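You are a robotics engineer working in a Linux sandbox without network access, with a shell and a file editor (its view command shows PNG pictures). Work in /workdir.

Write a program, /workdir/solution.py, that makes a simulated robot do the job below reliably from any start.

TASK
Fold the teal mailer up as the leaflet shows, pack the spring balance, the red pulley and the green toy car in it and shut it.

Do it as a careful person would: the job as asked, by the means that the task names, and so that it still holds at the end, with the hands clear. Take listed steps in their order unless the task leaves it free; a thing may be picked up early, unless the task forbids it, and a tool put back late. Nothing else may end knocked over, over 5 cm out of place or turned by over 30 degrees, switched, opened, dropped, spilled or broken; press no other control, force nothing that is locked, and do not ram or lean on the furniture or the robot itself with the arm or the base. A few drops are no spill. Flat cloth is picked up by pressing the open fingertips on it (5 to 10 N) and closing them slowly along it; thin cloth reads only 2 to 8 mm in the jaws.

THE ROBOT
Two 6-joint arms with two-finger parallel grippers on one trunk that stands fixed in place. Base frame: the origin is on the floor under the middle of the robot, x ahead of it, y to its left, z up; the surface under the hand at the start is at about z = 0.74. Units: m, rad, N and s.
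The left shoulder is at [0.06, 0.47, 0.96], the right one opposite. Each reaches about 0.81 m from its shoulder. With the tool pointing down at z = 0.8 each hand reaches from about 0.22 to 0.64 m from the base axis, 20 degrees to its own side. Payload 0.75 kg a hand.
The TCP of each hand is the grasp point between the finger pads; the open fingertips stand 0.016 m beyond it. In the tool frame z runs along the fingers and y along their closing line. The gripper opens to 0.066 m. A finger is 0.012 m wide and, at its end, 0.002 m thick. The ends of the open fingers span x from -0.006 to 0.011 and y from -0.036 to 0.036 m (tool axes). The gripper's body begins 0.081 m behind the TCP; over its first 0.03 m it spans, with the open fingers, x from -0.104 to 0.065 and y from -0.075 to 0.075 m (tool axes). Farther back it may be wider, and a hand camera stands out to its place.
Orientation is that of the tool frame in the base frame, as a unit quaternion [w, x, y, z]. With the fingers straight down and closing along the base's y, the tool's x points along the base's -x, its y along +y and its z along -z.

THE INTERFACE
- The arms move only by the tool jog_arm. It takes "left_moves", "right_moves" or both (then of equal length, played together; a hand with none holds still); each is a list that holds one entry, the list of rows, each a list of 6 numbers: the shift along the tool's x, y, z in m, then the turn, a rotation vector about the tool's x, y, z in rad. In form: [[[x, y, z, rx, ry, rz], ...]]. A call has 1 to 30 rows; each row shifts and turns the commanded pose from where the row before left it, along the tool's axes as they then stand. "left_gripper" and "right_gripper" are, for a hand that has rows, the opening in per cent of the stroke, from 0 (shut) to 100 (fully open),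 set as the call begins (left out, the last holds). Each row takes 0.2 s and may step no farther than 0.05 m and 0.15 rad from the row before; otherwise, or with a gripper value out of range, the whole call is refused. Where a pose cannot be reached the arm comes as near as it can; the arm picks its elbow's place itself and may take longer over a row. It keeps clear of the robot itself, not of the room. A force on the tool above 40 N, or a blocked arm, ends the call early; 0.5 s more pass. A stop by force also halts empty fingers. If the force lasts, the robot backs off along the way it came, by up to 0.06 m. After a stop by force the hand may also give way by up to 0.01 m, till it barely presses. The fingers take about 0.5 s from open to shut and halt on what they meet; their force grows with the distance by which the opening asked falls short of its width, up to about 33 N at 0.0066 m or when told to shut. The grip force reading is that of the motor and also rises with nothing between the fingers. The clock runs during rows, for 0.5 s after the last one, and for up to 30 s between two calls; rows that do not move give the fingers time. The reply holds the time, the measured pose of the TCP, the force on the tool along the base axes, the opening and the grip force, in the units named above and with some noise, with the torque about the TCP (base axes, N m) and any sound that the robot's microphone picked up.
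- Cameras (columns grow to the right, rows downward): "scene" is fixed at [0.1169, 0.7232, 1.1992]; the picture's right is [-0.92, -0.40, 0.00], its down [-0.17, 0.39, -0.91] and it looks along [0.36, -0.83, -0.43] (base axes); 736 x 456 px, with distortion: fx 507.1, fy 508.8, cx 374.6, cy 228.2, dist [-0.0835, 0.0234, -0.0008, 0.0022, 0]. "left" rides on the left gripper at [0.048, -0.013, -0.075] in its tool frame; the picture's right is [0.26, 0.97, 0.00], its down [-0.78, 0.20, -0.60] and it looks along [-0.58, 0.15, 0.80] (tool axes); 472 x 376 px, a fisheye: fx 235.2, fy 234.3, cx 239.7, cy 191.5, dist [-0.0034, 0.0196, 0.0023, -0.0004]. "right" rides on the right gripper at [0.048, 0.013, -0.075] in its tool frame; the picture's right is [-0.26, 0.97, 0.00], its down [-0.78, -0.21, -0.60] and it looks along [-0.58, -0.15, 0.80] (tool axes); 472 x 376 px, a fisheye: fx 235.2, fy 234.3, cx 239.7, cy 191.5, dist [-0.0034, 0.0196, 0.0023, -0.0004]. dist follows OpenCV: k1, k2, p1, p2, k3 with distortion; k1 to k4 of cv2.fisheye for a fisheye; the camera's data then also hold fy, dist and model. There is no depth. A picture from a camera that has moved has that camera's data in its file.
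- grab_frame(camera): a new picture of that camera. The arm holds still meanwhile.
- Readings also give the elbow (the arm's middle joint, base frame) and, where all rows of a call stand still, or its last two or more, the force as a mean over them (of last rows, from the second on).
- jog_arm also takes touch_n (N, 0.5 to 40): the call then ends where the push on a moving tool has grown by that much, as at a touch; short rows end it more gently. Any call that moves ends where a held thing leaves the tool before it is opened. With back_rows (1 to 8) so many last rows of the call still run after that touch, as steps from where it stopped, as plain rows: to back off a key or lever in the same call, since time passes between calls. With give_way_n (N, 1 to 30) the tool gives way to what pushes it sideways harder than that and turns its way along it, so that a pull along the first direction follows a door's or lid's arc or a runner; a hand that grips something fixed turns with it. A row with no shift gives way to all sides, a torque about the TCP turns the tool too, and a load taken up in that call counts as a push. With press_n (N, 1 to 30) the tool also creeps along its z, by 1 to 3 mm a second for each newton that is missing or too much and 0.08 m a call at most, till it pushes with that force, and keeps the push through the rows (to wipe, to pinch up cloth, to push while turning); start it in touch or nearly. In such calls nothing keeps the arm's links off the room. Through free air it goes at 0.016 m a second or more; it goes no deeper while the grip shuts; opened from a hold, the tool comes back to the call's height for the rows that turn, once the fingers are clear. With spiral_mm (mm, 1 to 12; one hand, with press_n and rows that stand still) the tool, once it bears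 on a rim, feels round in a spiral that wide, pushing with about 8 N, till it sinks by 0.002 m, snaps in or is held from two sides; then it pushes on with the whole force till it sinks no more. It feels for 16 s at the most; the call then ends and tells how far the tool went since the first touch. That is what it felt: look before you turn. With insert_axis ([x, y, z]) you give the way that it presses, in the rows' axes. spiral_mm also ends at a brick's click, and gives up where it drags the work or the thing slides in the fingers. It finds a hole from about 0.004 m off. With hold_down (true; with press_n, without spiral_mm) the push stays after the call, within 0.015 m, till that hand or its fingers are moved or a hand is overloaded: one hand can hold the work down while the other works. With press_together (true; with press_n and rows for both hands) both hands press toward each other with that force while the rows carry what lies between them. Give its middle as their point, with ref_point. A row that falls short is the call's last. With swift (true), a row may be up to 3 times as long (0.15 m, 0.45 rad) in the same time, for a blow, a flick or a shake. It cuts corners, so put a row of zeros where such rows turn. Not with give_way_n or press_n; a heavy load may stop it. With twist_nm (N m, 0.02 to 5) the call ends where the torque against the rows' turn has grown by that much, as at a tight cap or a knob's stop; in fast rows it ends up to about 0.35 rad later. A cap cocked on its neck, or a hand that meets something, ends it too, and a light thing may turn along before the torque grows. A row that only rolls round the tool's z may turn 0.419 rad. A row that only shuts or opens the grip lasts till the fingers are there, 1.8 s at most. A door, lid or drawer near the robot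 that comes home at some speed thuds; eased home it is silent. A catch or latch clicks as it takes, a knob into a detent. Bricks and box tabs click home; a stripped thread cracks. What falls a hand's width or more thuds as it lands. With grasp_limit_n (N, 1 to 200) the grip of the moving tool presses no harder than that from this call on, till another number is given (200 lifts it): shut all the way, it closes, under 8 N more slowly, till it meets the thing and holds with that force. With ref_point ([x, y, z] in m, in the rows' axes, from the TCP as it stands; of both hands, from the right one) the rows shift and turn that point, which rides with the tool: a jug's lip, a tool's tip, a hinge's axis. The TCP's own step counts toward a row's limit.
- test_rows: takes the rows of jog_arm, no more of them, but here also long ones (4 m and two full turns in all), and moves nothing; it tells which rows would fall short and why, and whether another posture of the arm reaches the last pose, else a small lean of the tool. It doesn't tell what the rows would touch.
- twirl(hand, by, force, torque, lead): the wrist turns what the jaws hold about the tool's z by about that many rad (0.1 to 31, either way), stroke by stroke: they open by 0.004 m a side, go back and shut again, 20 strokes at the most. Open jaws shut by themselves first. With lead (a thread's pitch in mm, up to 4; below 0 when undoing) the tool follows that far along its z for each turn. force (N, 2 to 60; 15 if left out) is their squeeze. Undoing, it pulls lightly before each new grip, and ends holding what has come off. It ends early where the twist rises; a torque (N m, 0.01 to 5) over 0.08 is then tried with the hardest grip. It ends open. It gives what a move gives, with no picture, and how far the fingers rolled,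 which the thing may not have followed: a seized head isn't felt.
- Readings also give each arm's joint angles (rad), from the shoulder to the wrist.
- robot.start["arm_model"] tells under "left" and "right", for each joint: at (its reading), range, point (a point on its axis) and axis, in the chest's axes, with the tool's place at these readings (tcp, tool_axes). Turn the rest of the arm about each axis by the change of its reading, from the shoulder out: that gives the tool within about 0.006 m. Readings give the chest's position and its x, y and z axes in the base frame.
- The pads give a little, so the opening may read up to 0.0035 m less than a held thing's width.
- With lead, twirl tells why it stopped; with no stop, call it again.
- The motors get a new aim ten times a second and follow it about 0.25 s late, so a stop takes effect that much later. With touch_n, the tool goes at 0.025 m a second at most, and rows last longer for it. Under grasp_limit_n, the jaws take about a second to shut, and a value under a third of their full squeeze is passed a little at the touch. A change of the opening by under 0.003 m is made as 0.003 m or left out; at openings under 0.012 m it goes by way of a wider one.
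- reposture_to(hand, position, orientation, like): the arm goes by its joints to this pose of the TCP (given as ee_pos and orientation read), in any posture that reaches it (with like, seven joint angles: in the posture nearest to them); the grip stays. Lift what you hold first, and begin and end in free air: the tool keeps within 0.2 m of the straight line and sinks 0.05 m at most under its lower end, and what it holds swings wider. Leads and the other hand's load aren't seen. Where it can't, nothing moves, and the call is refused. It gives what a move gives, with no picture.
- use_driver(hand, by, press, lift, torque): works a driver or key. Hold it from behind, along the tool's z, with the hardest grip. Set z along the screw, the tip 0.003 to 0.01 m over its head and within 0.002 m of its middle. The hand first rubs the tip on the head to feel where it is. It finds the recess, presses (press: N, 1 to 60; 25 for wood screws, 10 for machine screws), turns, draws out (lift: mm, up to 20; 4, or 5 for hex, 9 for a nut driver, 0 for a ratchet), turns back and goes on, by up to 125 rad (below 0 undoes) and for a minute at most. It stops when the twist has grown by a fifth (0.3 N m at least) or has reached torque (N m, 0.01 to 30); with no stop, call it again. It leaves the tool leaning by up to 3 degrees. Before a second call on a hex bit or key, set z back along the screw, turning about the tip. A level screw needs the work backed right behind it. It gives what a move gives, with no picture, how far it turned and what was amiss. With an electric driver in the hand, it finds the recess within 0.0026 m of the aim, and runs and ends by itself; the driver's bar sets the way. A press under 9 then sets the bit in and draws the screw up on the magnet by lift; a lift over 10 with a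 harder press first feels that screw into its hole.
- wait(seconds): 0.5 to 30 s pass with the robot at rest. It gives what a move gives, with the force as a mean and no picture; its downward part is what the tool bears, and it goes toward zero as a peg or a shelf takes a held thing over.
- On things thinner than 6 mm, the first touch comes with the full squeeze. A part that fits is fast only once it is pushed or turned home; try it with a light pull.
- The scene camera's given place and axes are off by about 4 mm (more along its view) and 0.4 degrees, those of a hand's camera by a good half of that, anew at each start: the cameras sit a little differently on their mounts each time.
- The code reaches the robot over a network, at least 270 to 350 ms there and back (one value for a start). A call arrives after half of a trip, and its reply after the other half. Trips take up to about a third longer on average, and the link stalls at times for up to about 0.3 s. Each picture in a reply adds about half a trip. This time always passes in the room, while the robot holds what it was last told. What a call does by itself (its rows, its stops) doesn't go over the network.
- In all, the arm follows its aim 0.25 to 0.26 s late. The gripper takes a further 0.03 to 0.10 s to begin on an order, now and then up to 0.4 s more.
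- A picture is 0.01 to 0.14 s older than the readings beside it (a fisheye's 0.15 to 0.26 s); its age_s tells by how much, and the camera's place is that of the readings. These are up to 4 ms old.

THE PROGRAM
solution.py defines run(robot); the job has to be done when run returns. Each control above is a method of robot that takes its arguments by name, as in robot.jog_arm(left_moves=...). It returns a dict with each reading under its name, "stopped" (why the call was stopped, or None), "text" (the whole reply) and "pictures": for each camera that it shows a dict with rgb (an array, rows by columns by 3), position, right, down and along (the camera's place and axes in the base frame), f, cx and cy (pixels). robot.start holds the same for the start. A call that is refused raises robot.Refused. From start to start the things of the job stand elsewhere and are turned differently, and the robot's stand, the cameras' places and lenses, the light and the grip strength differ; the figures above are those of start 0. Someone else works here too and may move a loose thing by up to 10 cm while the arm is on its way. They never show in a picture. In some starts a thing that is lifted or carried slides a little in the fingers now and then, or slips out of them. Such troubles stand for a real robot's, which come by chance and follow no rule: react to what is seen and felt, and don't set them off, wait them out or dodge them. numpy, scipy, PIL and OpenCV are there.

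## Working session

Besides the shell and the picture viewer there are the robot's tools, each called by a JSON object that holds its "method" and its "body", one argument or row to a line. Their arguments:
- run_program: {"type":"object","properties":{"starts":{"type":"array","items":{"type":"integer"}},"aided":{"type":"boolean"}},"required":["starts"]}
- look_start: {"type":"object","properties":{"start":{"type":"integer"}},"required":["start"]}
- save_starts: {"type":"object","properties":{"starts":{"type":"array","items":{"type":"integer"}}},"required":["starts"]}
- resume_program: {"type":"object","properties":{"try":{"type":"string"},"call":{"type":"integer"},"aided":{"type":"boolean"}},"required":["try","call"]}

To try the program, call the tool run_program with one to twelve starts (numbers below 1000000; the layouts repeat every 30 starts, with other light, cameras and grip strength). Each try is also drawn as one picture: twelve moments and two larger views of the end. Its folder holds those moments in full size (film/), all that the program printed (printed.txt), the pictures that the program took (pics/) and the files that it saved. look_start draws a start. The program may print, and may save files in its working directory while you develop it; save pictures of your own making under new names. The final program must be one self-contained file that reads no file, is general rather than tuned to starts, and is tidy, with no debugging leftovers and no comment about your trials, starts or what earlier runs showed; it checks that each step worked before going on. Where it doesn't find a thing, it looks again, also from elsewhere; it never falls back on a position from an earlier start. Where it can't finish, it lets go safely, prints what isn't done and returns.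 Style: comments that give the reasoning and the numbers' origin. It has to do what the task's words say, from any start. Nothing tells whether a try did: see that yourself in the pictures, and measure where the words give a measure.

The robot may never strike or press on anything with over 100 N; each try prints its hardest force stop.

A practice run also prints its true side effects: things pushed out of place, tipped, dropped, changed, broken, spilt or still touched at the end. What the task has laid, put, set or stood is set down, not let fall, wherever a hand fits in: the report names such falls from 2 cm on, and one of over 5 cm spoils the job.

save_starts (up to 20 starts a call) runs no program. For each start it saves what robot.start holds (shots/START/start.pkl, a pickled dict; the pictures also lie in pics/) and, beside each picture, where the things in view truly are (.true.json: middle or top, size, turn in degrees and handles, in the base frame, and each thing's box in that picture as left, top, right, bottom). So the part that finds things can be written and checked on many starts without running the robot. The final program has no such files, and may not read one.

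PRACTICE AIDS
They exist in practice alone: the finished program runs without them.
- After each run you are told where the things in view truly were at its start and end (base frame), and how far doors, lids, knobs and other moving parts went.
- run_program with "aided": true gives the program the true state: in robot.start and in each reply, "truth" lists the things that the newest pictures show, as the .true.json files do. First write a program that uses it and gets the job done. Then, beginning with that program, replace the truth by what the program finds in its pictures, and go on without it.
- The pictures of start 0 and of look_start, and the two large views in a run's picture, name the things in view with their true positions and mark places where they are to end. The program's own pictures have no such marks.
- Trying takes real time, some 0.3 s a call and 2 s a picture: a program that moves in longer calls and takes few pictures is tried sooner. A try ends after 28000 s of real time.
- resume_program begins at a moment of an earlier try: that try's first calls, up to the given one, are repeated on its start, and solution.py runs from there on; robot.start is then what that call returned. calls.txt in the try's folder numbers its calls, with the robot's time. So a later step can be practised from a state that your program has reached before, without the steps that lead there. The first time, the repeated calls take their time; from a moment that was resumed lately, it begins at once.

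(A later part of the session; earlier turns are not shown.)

```bash
cd /workdir; ls dev; wc -l dev/*.py
```

```text
a.py
acc.pkl
b.py
band.py
c.py
cal.pkl
chk.py
core.py
dbg.py
dry.py
e1.py
e2.py
e3.py
env.py
ex.py
ex_old.py
ex_v1.py
fake.py
find.py
geo.py
job.py
job_v1.py
lib0.py
m0.png
m1.png
m2.png
mk.py
mk.sh
model.py
mont.py
o.sh
p.sh
parts.txt
plan.py
t1.py
track.py
tt.py
z.png
    10 dev/a.py
    15 dev/b.py
    19 dev/band.py
     7 dev/c.py
    54 dev/chk.py
   121 dev/core.py
    68 dev/dbg.py
    30 dev/dry.py
    11 dev/e1.py
     2 dev/e2.py
    19 dev/e3.py
    34 dev/env.py
   200 dev/ex.py
   241 dev/ex_old.py
   186 dev/ex_v1.py
    35 dev/fake.py
    92 dev/find.py
    78 dev/geo.py
   162 dev/job.py
   109 dev/job_v1.py
    47 dev/lib0.py
    12 dev/mk.py
    95 dev/model.py
    10 dev/mont.py
    45 dev/plan.py
    11 dev/t1.py
   102 dev/track.py
    31 dev/tt.py
  1846 total
```

```bash
cd /workdir/dev; cat geo.py model.py core.py
```

```text
import json, pickle, time, itertools, math
import numpy as np, cv2
from scipy.spatial.transform import Rotation as Rot
from scipy.optimize import least_squares
def A(*a): return np.array(a, float)
def unit(v): v=np.asarray(v,float); return v/np.linalg.norm(v)
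def rotv(v):
    x,y,z=v; t=math.sqrt(x*x+y*y+z*z)
    if t<1e-12: return np.eye(3)
    x,y,z=x/t,y/t,z/t; s,c=math.sin(t),math.cos(t); k=1-c
    return np.array([[c+x*x*k,x*y*k-z*s,x*z*k+y*s],[x*y*k+z*s,c+y*y*k,y*z*k-x*s],[x*z*k-y*s,y*z*k+x*s,c+z*z*k]])
def logr(R): return Rot.from_matrix(R).as_rotvec()
def q2R(q): return Rot.from_quat([q[1],q[2],q[3],q[0]]).as_matrix()
def R2q(R): q=Rot.from_matrix(R).as_quat(); return [q[3],q[0],q[1],q[2]]
def Rx(a): return rotv([np.radians(a),0,0])
def Ry(a): return rotv([0,np.radians(a),0])
def Rz(a): return rotv([0,0,np.radians(a)])
def T_(R=np.eye(3),p=(0,0,0)):
    T=np.eye(4);T[:3,:3]=R;T[:3,3]=p;return T
def inv(T): return T_(T[:3,:3].T,-T[:3,:3].T@T[:3,3])
def app(T,p): return np.asarray(p)@T[:3,:3].T+T[:3,3]
def camT(c):
    R=np.array([c['right'],c['down'],c['along']],float).T
    u,_,v=np.linalg.svd(R); return T_(u@v,c['position'])
def proj_c(c,P):
    P=np.atleast_2d(P); d=np.asarray(c['dist'],float)
    if c['model']=='fisheye':
        r=np.hypot(P[:,0],P[:,1])+1e-12; t=np.arctan2(r,P[:,2]); t2=t*t
        s=t*(1+t2*(d[0]+t2*(d[1]+t2*(d[2]+t2*d[3]))))/r
        x,y=P[:,0]*s,P[:,1]*s
    else:
        z=np.maximum(P[:,2],1e-3); a,b=P[:,0]/z,P[:,1]/z; r2=np.minimum(a*a+b*b,2.0)
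        s=1+r2*(d[0]+r2*(d[1]+r2*d[4]))
        x=a*s+2*d[2]*a*b+d[3]*(r2+2*a*a); y=b*s+d[2]*(r2+2*b*b)+2*d[3]*a*b
    return np.stack([c['f']*x+c['cx'],c['fy']*y+c['cy']],1)
def proj(c,P,T=None): return proj_c(c,app(inv(camT(c) if T is None else T),P))
def rays_c(c,px):
    px=np.atleast_2d(np.asarray(px,float)); d=np.asarray(c['dist'],float)
    x=(px[:,0]-c['cx'])/c['f']; y=(px[:,1]-c['cy'])/c['fy']
    if c['model']=='fisheye':
        r=np.hypot(x,y)+1e-12; t=r.copy()
        for _ in range(8):
            t2=t*t; t=r/(1+t2*(d[0]+t2*(d[1]+t2*(d[2]+t2*d[3]))))
        return np.stack([np.sin(t)*x/r,np.sin(t)*y/r,np.cos(t)],1)
    a,b=x.copy(),y.copy()
    for _ in range(8):
        r2=a*a+b*b; s=1+r2*(d[0]+r2*(d[1]+r2*d[4]))
        a,b=(x-2*d[2]*a*b-d[3]*(r2+2*a*a))/s,(y-d[2]*(r2+2*b*b)-2*d[3]*a*b)/s
    v=np.stack([a,b,np.ones_like(a)],1); return v/np.linalg.norm(v,axis=1,keepdims=True)
def onplane(c,px,z,T=None):
    T=camT(c) if T is None else T
    v=rays_c(c,px)@T[:3,:3].T; return T[:3,3]+v*((z-T[2,3])/v[:,2])[:,None]
SIGN={'left':-1.,'right':1.}
def shoulder(h): return A(.06,-.47*SIGN[h],.96)
L1,L1OFF,L2,L3=np.hypot(.3,.06),np.arctan2(.06,.3),.3,.1998
QLO=A(-3.054,-1.815,.035,-3.054,-1.833,-3.054);QHI=A(3.054,1.222,3.107,3.054,2.199,3.054)
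TOOL0=np.array([[0,0,1],[0,1,0],[-1,0,0]],float)
def fk(h,q,allp=False):
    s=SIGN[h]; R=rotv([0,0,s*q[0]]); p=shoulder(h)
    e=p+R@rotv([0,q[1]+L1OFF,0])@A(0,0,L1)
    R=R@rotv([0,q[1]+q[2]-np.pi/2,0]); w=e+R[:,0]*L2
    R=R@rotv([s*q[3],0,0])@rotv([0,q[4],0])@rotv([s*q[5],0,0])@TOOL0
    T=T_(R,w+R[:,2]*L3)
    return (T,e,w) if allp else T
def ik(h,T,flip=False):
    s=SIGN[h]; w=T[:3,3]-T[:3,2]*L3-shoulder(h); d=np.linalg.norm(w)
    az=np.arctan2(w[1],w[0]); el=np.arctan2(w[2],np.hypot(w[0],w[1]))
    c=(L1*L1+d*d-L2*L2)/(2*L1*d)
    if abs(c)>1: return None
    up=el+np.arccos(c); q1=np.pi/2-up-L1OFF
    bend=np.pi-np.arccos((L1*L1+L2*L2-d*d)/(2*L1*L2)); q2=bend+L1OFF
    R=(rotv([0,0,az])@rotv([0,q1+q2-np.pi/2,0])).T@T[:3,:3]@TOOL0.T
    q4=np.arccos(np.clip(R[0,0],-1,1)); q3=np.arctan2(R[1,0],-R[2,0]); q5=np.arctan2(R[0,1],R[0,2])
    if flip: q4=-q4; q3=(q3+2*np.pi)%(2*np.pi)-np.pi; q5=(q5+2*np.pi)%(2*np.pi)-np.pi
    return A(s*az,q1,q2,s*q3,q4,s*q5)
def toolR(z,xhint):
    z=unit(z); x=unit(np.asarray(xhint,float)-z*np.dot(xhint,z)); return np.array([x,np.cross(z,x),z]).T
DOWN=np.diag([-1.,1,-1])
TH=3.0
def mirror(poly,su,sv): return [(u*su,v*sv) for u,v in poly]
def make_panels():
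    # name: parent, pivot (u,v), axis (u,v), outline; the outline's closing edge is the hinge
    P={'base':(None,(0,0),(1,0),[(-54,-88.2),(54,-88.2),(54,88.2),(-54,88.2)])}
    notch=[(-113+10*np.cos(a),10*np.sin(a)) for a in np.linspace(-np.pi/2,np.pi/2,5)]
    P['front']=('base',(-54,0),(0,1),[(-54,-85),(-113,-85)]+notch+[(-113,85),(-54,85)])
    P['back']=('base',(54,0),(0,-1),[(54,-85),(113,-85),(113,85),(54,85)])
    P['lid']=('back',(113,0),(0,-1),[(113,-76.7),(217.7,-76.7),(217.7,76.7),(113,76.7)])
    t=[(217.7,72.5),(254,72),(263,69),(269.5,62.5),(272,53)]
    P['tuck']=('lid',(217.7,0),(0,-1),mirror(t,1,-1)+t[::-1])
    for s,n in((1,'L'),(-1,'R')):
        ear=[(58,85),(58,130),(61,134),(94.5,134),(108.5,110),(110.5,85)]
        P['fear'+n]=('front',(0,85*s),(s,0),mirror(ear,-1,s))
        P['bear'+n]=('back',(0,85*s),(s,0),mirror(ear,1,s))
        P['outer'+n]=('base',(0,88.2*s),(s,0),mirror([(-55,88.2),(-55,147.3),(55,147.3),(55,88.2)],1,s))
        P['top'+n]=('outer'+n,(0,147.3*s),(s,0),mirror([(-51.5,147.3),(-51.5,154.1),(51.5,154.1),(51.5,147.3)],1,s))
        P['inner'+n]=('top'+n,(0,154.1*s),(s,0),mirror([(-51.5,154.1),(-48.5,212),(48.5,212),(51.5,154.1)],1,s))
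        P['wing'+n]=('lid',(0,76.7*s),(s,0),mirror([(115,76.7),(118,90),(128,104),(160,127),(194,127),(211,76.7)],1,s))
    return P
PANELS=make_panels()
def frames(ang):
    F={}
    for n,(par,piv,ax,_) in PANELS.items():
        if par is None: F[n]=np.eye(4); continue
        R=rotv(np.radians(ang.get(n,0.))*A(*ax,0)); p=A(*piv,TH/2)/1e3
        F[n]=F[par]@T_(R,p-R@p)
    return F
def inside(poly,q):
    a=np.asarray(poly,float); b=np.roll(a,-1,0)
    x,y=q[:,0,None],q[:,1,None]
    c=((a[:,1]>y)!=(b[:,1]>y))&(x<(b[:,0]-a[:,0])*(y-a[:,1])/(b[:,1]-a[:,1]+1e-12)+a[:,0])
    return c.sum(1)%2==1
def make_rim(step=3.):
    out={}
    for n,(_,_,_,poly) in PANELS.items():
        pts=[];nrm=[]
        for a,b in zip(np.array(poly,float),np.roll(np.array(poly,float),-1,0)):
            l=np.linalg.norm(b-a); k=max(1,int(l/step)); q=a+(b-a)*((np.arange(k)+.5)/k)[:,None]
            e=A(b[1]-a[1],a[0]-b[0])/l
            if inside(poly,((a+b)/2+e*.2)[None])[0]: e=-e
            free=np.ones(k,bool)
            for m in PANELS:
                if m!=n: free&=~inside(PANELS[m][3],q+e*1.)
            pts.append(q[free]); nrm.append(np.tile(e,(free.sum(),1)))
        out[n]=(np.vstack(pts)/1e3,np.vstack(nrm))
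    return out
RIM=make_rim()
def first_hit(F,o,d):
    best=np.full(len(d),np.inf); who=np.full(len(d),-1)
    for i,(n,(_,_,_,poly)) in enumerate(PANELS.items()):
        Ti=inv(F[n]); oo=app(Ti,o); dd=d@Ti[:3,:3].T
        t=(TH/2e3-oo[2])/(dd[:,2]+1e-12); q=(oo+dd*t[:,None])[:,:2]*1e3
        ok=(t>0)&(t<best)&inside(poly,q); best[ok]=t[ok]; who[ok]=i
    return best,who
def tealness(rgb):
    f=cv2.GaussianBlur(rgb.astype(np.float32),(0,0),.6)
    return ((f[...,1]+f[...,2])/2-f[...,0])/(f.sum(2)/3+15)
def sample(im,p): return cv2.remap(im,p[...,0].astype(np.float32),p[...,1].astype(np.float32),cv2.INTER_LINEAR,borderMode=cv2.BORDER_CONSTANT,borderValue=float('nan'))
def outline(c,C,ang):
    """C: camera in the mailer frame. Visible rim points against non-mailer background."""
    F=frames(ang); o=C[:3,3]; N=[];Q=[];P=[];E=[]
    for n,(q,e) in RIM.items():
        if not len(q): continue
        z=TH/1e3 if app(inv(F[n]),o)[2]>TH/2e3 else 0.
        q3=np.c_[q,np.full(len(q),z)]; N+=[n]*len(q); Q.append(q3); P.append(app(F[n],q3)); E.append(np.c_[e,np.zeros(len(e))]@F[n][:3,:3].T)
    N=np.array(N);Q=np.vstack(Q);P=np.vstack(P);E=np.vstack(E)
    Tn=np.vstack([np.cross(np.c_[RIM[n][1],np.zeros(len(RIM[n][1]))],[0,0,1])@F[n][:3,:3].T for n in RIM if len(RIM[n][0])])
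    p=proj(c,P,C); t=proj(c,P+Tn*1e-3,C)-p; nn=np.c_[t[:,1],-t[:,0]]; nn/=np.linalg.norm(nn,axis=1,keepdims=True)+1e-9
    nn*=np.sign(((proj(c,P+E*1e-3,C)-p)*nn).sum(1))[:,None]
    H,W=c['rgb'].shape[:2]; ok=(p[:,0]>3)&(p[:,0]<W-4)&(p[:,1]>3)&(p[:,1]<H-4)&(app(inv(C),P)[:,2]>.01)
    N,Q,P,p,nn=N[ok],Q[ok],P[ok],p[ok],nn[ok]
    d=P-o; r=np.linalg.norm(d,axis=1); t,_=first_hit(F,o,d/r[:,None]); seen=t>r-.008
    _,w=first_hit(F,o,rays_c(c,p+nn*5)@C[:3,:3].T)
    return N,Q,P,p,nn,seen,w<0
def find_edges(teal,bright,p,nn,reach):
    s=np.arange(-reach-3,reach+3.01,.5); pts=p[:,None]+nn[:,None]*s[None,:,None]
    v=sample(teal,pts); g=v[:,:-6]-v[:,6:]; sc=s[3:-3]
    g=np.nan_to_num(g); k=np.argmax(g*(1-.3*(sc/reach)**2),1); i=np.arange(len(k)); k=np.clip(k,1,len(sc)-2)
    a,b,cc=g[i,k-1],g[i,k],g[i,k+1]; off=sc[k]+.25*np.clip((a-cc)/(a-2*b+cc-1e-9),-1,1)
    br=sample(bright,pts); outv=br[i,np.minimum(k+9,len(s)-1)]; inv_=br[i,np.maximum(k-3,0)]
    return off,(b>.12)&(outv>inv_*.9)
def fit_cam(c,C,ang={},reaches=(25,12,6,3,3)):
    teal=tealness(c['rgb']); bright=c['rgb'].astype(np.float32).mean(2)
    for reach in reaches:
        N,Q,P,p,nn,seen,bg=outline(c,C,ang); k=seen&bg; N,Q,P,p,nn=N[k],Q[k],P[k],p[k],nn[k]
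        off,ok=find_edges(teal,bright,p,nn,reach); N,Q,P,tg,nn=N[ok],Q[ok],P[ok],(p+nn*off[:,None])[ok],nn[ok]
        f=lambda x:((proj(c,P,C@T_(rotv(x[:3]),x[3:]))-tg)*nn).sum(1)
        r=least_squares(f,np.zeros(6),loss='cauchy',f_scale=reach/5,x_scale=[1,1,1,.2,.2,.2]); C=C@T_(rotv(r.x[:3]),r.x[3:])
    return C,r.fun,N,Q,tg
def draw(c,C,ang={},sc=2,tg=None):
    im=cv2.resize(c['rgb'][...,::-1].copy(),None,fx=sc,fy=sc,interpolation=cv2.INTER_CUBIC)
    N,Q,P,p,nn,seen,bg=outline(c,C,ang)
    for q,b in zip(p[seen],bg[seen]): cv2.circle(im,tuple(int(v) for v in((q+.5)*sc-.5)*16),12,(0,0,255) if b else(255,0,255),-1,cv2.LINE_AA,4)
    return im
HANDS=('left','right')
TABLE=.74
TIP=.016
class Setback(Exception): pass
class Stuck(Exception): pass
def pitch_loads(h,q):
    T,e,w=fk(h,q,True); s=shoulder(h); d=A(np.cos(SIGN[h]*q[0]),np.sin(SIGN[h]*q[0]),0); c=w+T[:3,2]*.1
    return (.6*(e-s)+(w-s)+1.5*(c-s))@d,((w-e)+1.5*(c-e))@d
def dead_band(h,q):
    a,b=pitch_loads(h,q)
    return A(0,BAND[0]*a,BAND[1]*b,0,0,0),A(.0017,BAND[2]*a,BAND[3]*b,.003,.004,.003)
STIFF=A(60,290,250,30,90,20)
def jacobian(h,q,at=(0,0,TIP)):
    p=app(fk(h,q),at); return np.array([(app(fk(h,q+d),at)-p)/1e-5 for d in np.eye(6)*1e-5])
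BAND=[.0154,.013,.0117,.014]
class Arm:
    def __init__(s,h,start):
        s.h=h; s.dq=np.zeros(6); s.mount=np.eye(4); s.cmd=T_(DOWN,A(*start[h+'_ee_pos'])+A(0,0,.006)); s.update(start)
        s.edge=np.zeros((3,6)); s.exact=False; s.push=np.zeros(3); s.at=A(0,0,TIP); s.side=np.zeros(6); s.goal=s.true(); s.grip=100
    def update(s,r):
        h=s.h; s.read=T_(q2R(r[h+'_orientation']),r[h+'_ee_pos']); s.q=ik(h,s.read,r[h+'_joint angles'][5]<0)
        if s.q is None: s.q=np.delete(r[h+'_joint angles'],2)
        s.gap=r[h+'_finger_gap']; s.force=A(*r[h+'_force'])
    def true(s): return fk(s.h,s.q+s.dq)
    def plan(s,Ts,comp=True,push=None):
        """commanded poses for the true poses Ts"""
        out=[]; q0=s.q.copy(); side=s.side.copy()
        f0=s.push; s.push=f0 if push is None else A(*push)
        for i,T in enumerate(Ts):
            q=ik(s.h,T)
            if q is None: raise Setback('unreachable %s %s'%(s.h,T[:3,3]))
            q=q-s.dq; d=q-q0
            if comp:
                mv=abs(d)>.001; side=np.where(mv,np.sign(d),side); q0=np.where(mv,q,q0)
            J=jacobian(s.h,q,s.at); give=J@(f0+(s.push-f0)*(i+1)/len(Ts))/STIFF; more=J@(s.push-f0)/STIFF
            if push is not None: side=np.where(~mv&(abs(more)>.002),np.sign(more),side)
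            c,w=dead_band(s.h,q); out.append(fk(s.h,q+give-c+side*w-s.edge[side.astype(int),range(6)]))
        s.side=side
        return out
    def learn(s,q0,gain=.5):
        if not s.exact: return
        c,w=dead_band(s.h,s.q); e=s.q-ik(s.h,s.cmd)-c+s.side*w
        for j in range(6):
            k=int(s.side[j])
            if k and (s.q[j]-q0[j])*k>.001: s.edge[k,j]+=gain*np.clip(e[j]-s.edge[k,j],-.006,.006)
            elif k and (e[j]-s.edge[k,j])*k<0: s.edge[k,j]+=gain*np.clip(e[j]-s.edge[k,j],-.006,.006)
        s.edge[0]=(s.edge[1]+s.edge[-1])/2
def between(a,b,t): return T_(a[:3,:3]@rotv(logr(a[:3,:3].T@b[:3,:3])*t),a[:3,3]*(1-t)+b[:3,3]*t)
def dist(a,b): return np.linalg.norm(a[:3,3]-b[:3,3]),np.linalg.norm(logr(a[:3,:3].T@b[:3,:3]))
class Rig:
    def __init__(s,robot):
        s.r=robot; s.arm={h:Arm(h,robot.start) for h in HANDS}; s.last=robot.start; s.n=0; s.log=[]; s.M=None; s.ang={}; s.views=[]; s.epochs=[]; s.scene=np.eye(4); s.held=None; s.board=None; s.clicks=0; s.ang={n:0. for n in PANELS}
    def call(s,name,**kw):
        try: r=getattr(s.r,name)(**kw)
        except s.r.Refused as e: raise Setback('refused: %s'%e)
        finally: s.n+=1
        s.clicks+=sum(ln.count('click') for ln in r['text'].split('\n') if ln.startswith('heard'))
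        if name!='grab_frame':
            s.last=r
            for a in s.arm.values(): a.update(r)
        return r
    def send(s,C,**kw):
        """C: hand -> commanded poses, equally many"""
        rows={h:[] for h in C}; poses={h:[] for h in C}; cur={h:s.arm[h].cmd for h in C}
        for i in range(len(next(iter(C.values())))):
            k=max(int(max(d/.045,a/.14))+1 for d,a in(dist(cur[h],C[h][i]) for h in C))
            for h in C:
                a=cur[h]
                for j in range(1,k+1):
                    b=between(a,C[h][i],j/k); d=inv(cur[h])@b; cur[h]=b; poses[h].append(b)
                    rows[h].append([float(v) for v in(*d[:3,3],*logr(d[:3,:3]))])
        n=len(rows[h])
        for a in range(0,n,30):
            r=s.call('jog_arm',**{h+'_moves':[rows[h][a:a+30]] for h in C},**kw)
            notes=[ln for ln in r['text'].split('\n') if not ln.startswith(('clock','left_','right_','chest','left joints','right joints','stops so far'))]
            if notes: s.say('   !',' | '.join(notes)[:260])
            cut=bool(r['stopped']) or 'approached as far' in r['text']
            for h in C: s.arm[h].cmd=poses[h][min(a+29,n-1)]
            for h in(HANDS if r['stopped'] else C if cut else()):
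                s.arm[h].cmd=s.arm[h].read.copy(); s.arm[h].goal=s.arm[h].true(); s.arm[h].side[:]=0
            if cut and 'left the tool' not in(r['stopped'] or ''): raise Setback(r['stopped'] or 'out of reach')
            if cut: break
        return not cut
    def move(s,left=None,right=None,step=.03,turn=.12,still=0,comp=True,free=False,push={},rows=1,tag='',**kw):
        q0={h:a.q for h,a in s.arm.items()}
        G={h:(T if isinstance(T,list) else [T]) for h,T in(('left',left),('right',right)) if T is not None}
        P={h:[] for h in G}
        for i in range(len(next(iter(G.values())))):
            a={h:G[h][i-1] if i else s.arm[h].goal for h in G}
            k=max(max(rows,int(max(d/step,t/turn)-1e-6)+1) for d,t in(dist(a[h],G[h][i]) for h in G))
            for h in G: P[h]+=[between(a[h],G[h][i],j/k) for j in range(1,k+1)]
        C={}
        for h in G:
            C[h]=s.arm[h].plan(P[h],comp,push.get(h)); C[h]+=[C[h][-1]]*still; s.arm[h].goal=G[h][-1]
            if h+'_gripper' in kw: s.arm[h].grip=kw[h+'_gripper']
        ok=s.send(C,**kw); s.note(tag,G)
        if ok and free:
            for h in G: s.arm[h].learn(q0[h])
        return ok
    def settle(s,*hands,tol=.001,tries=2):
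        for _ in range(tries):
            G={h:s.arm[h].goal for h in hands if dist(s.arm[h].true(),s.arm[h].goal)[0]>tol}
            if G: s.move(**G,free=True,tag='_settle')
    def anchor(s,h,T):
        a=s.arm[h]; T=fk(h,ik(h,T)-a.dq)
        s.call('reposture_to',hand=h,position=[float(v) for v in T[:3,3]],orientation=[float(v) for v in R2q(T[:3,:3])])
        a.cmd=T; a.goal=a.true(); a.side[:]=0; a.exact=True; s.note('anchor',[h])
    def look(s,cam,tag=''):
        r=s.call('grab_frame',camera=cam); c=s.picture(r,cam); s.pic(c,r,tag)
        return c
    def picture(s,r,cam):
        c=dict(r['pictures'][cam]); c['name']=cam
        if cam in s.arm: c['q']=s.arm[cam].q.copy(); c['X']=inv(s.arm[cam].read)@camT(c); c['gap']=s.arm[cam].gap
        return c
    def cam_pose(s,c):
        if c['name'] not in s.arm: return camT(c)@s.scene
        a=s.arm[c['name']]; return fk(a.h,c['q']+a.dq)@c['X']@a.mount
def small(x): return T_(rotv(x[:3]),x[3:6])
def log6(T): return np.r_[logr(T[:3,:3]),T[:3,3]]
def flat_pose(x): return T_(rotv([0,0,x[2]]),[x[0],x[1],TABLE])
def yaw_of(M): return np.arctan2(M[1,0],M[0,0])
```

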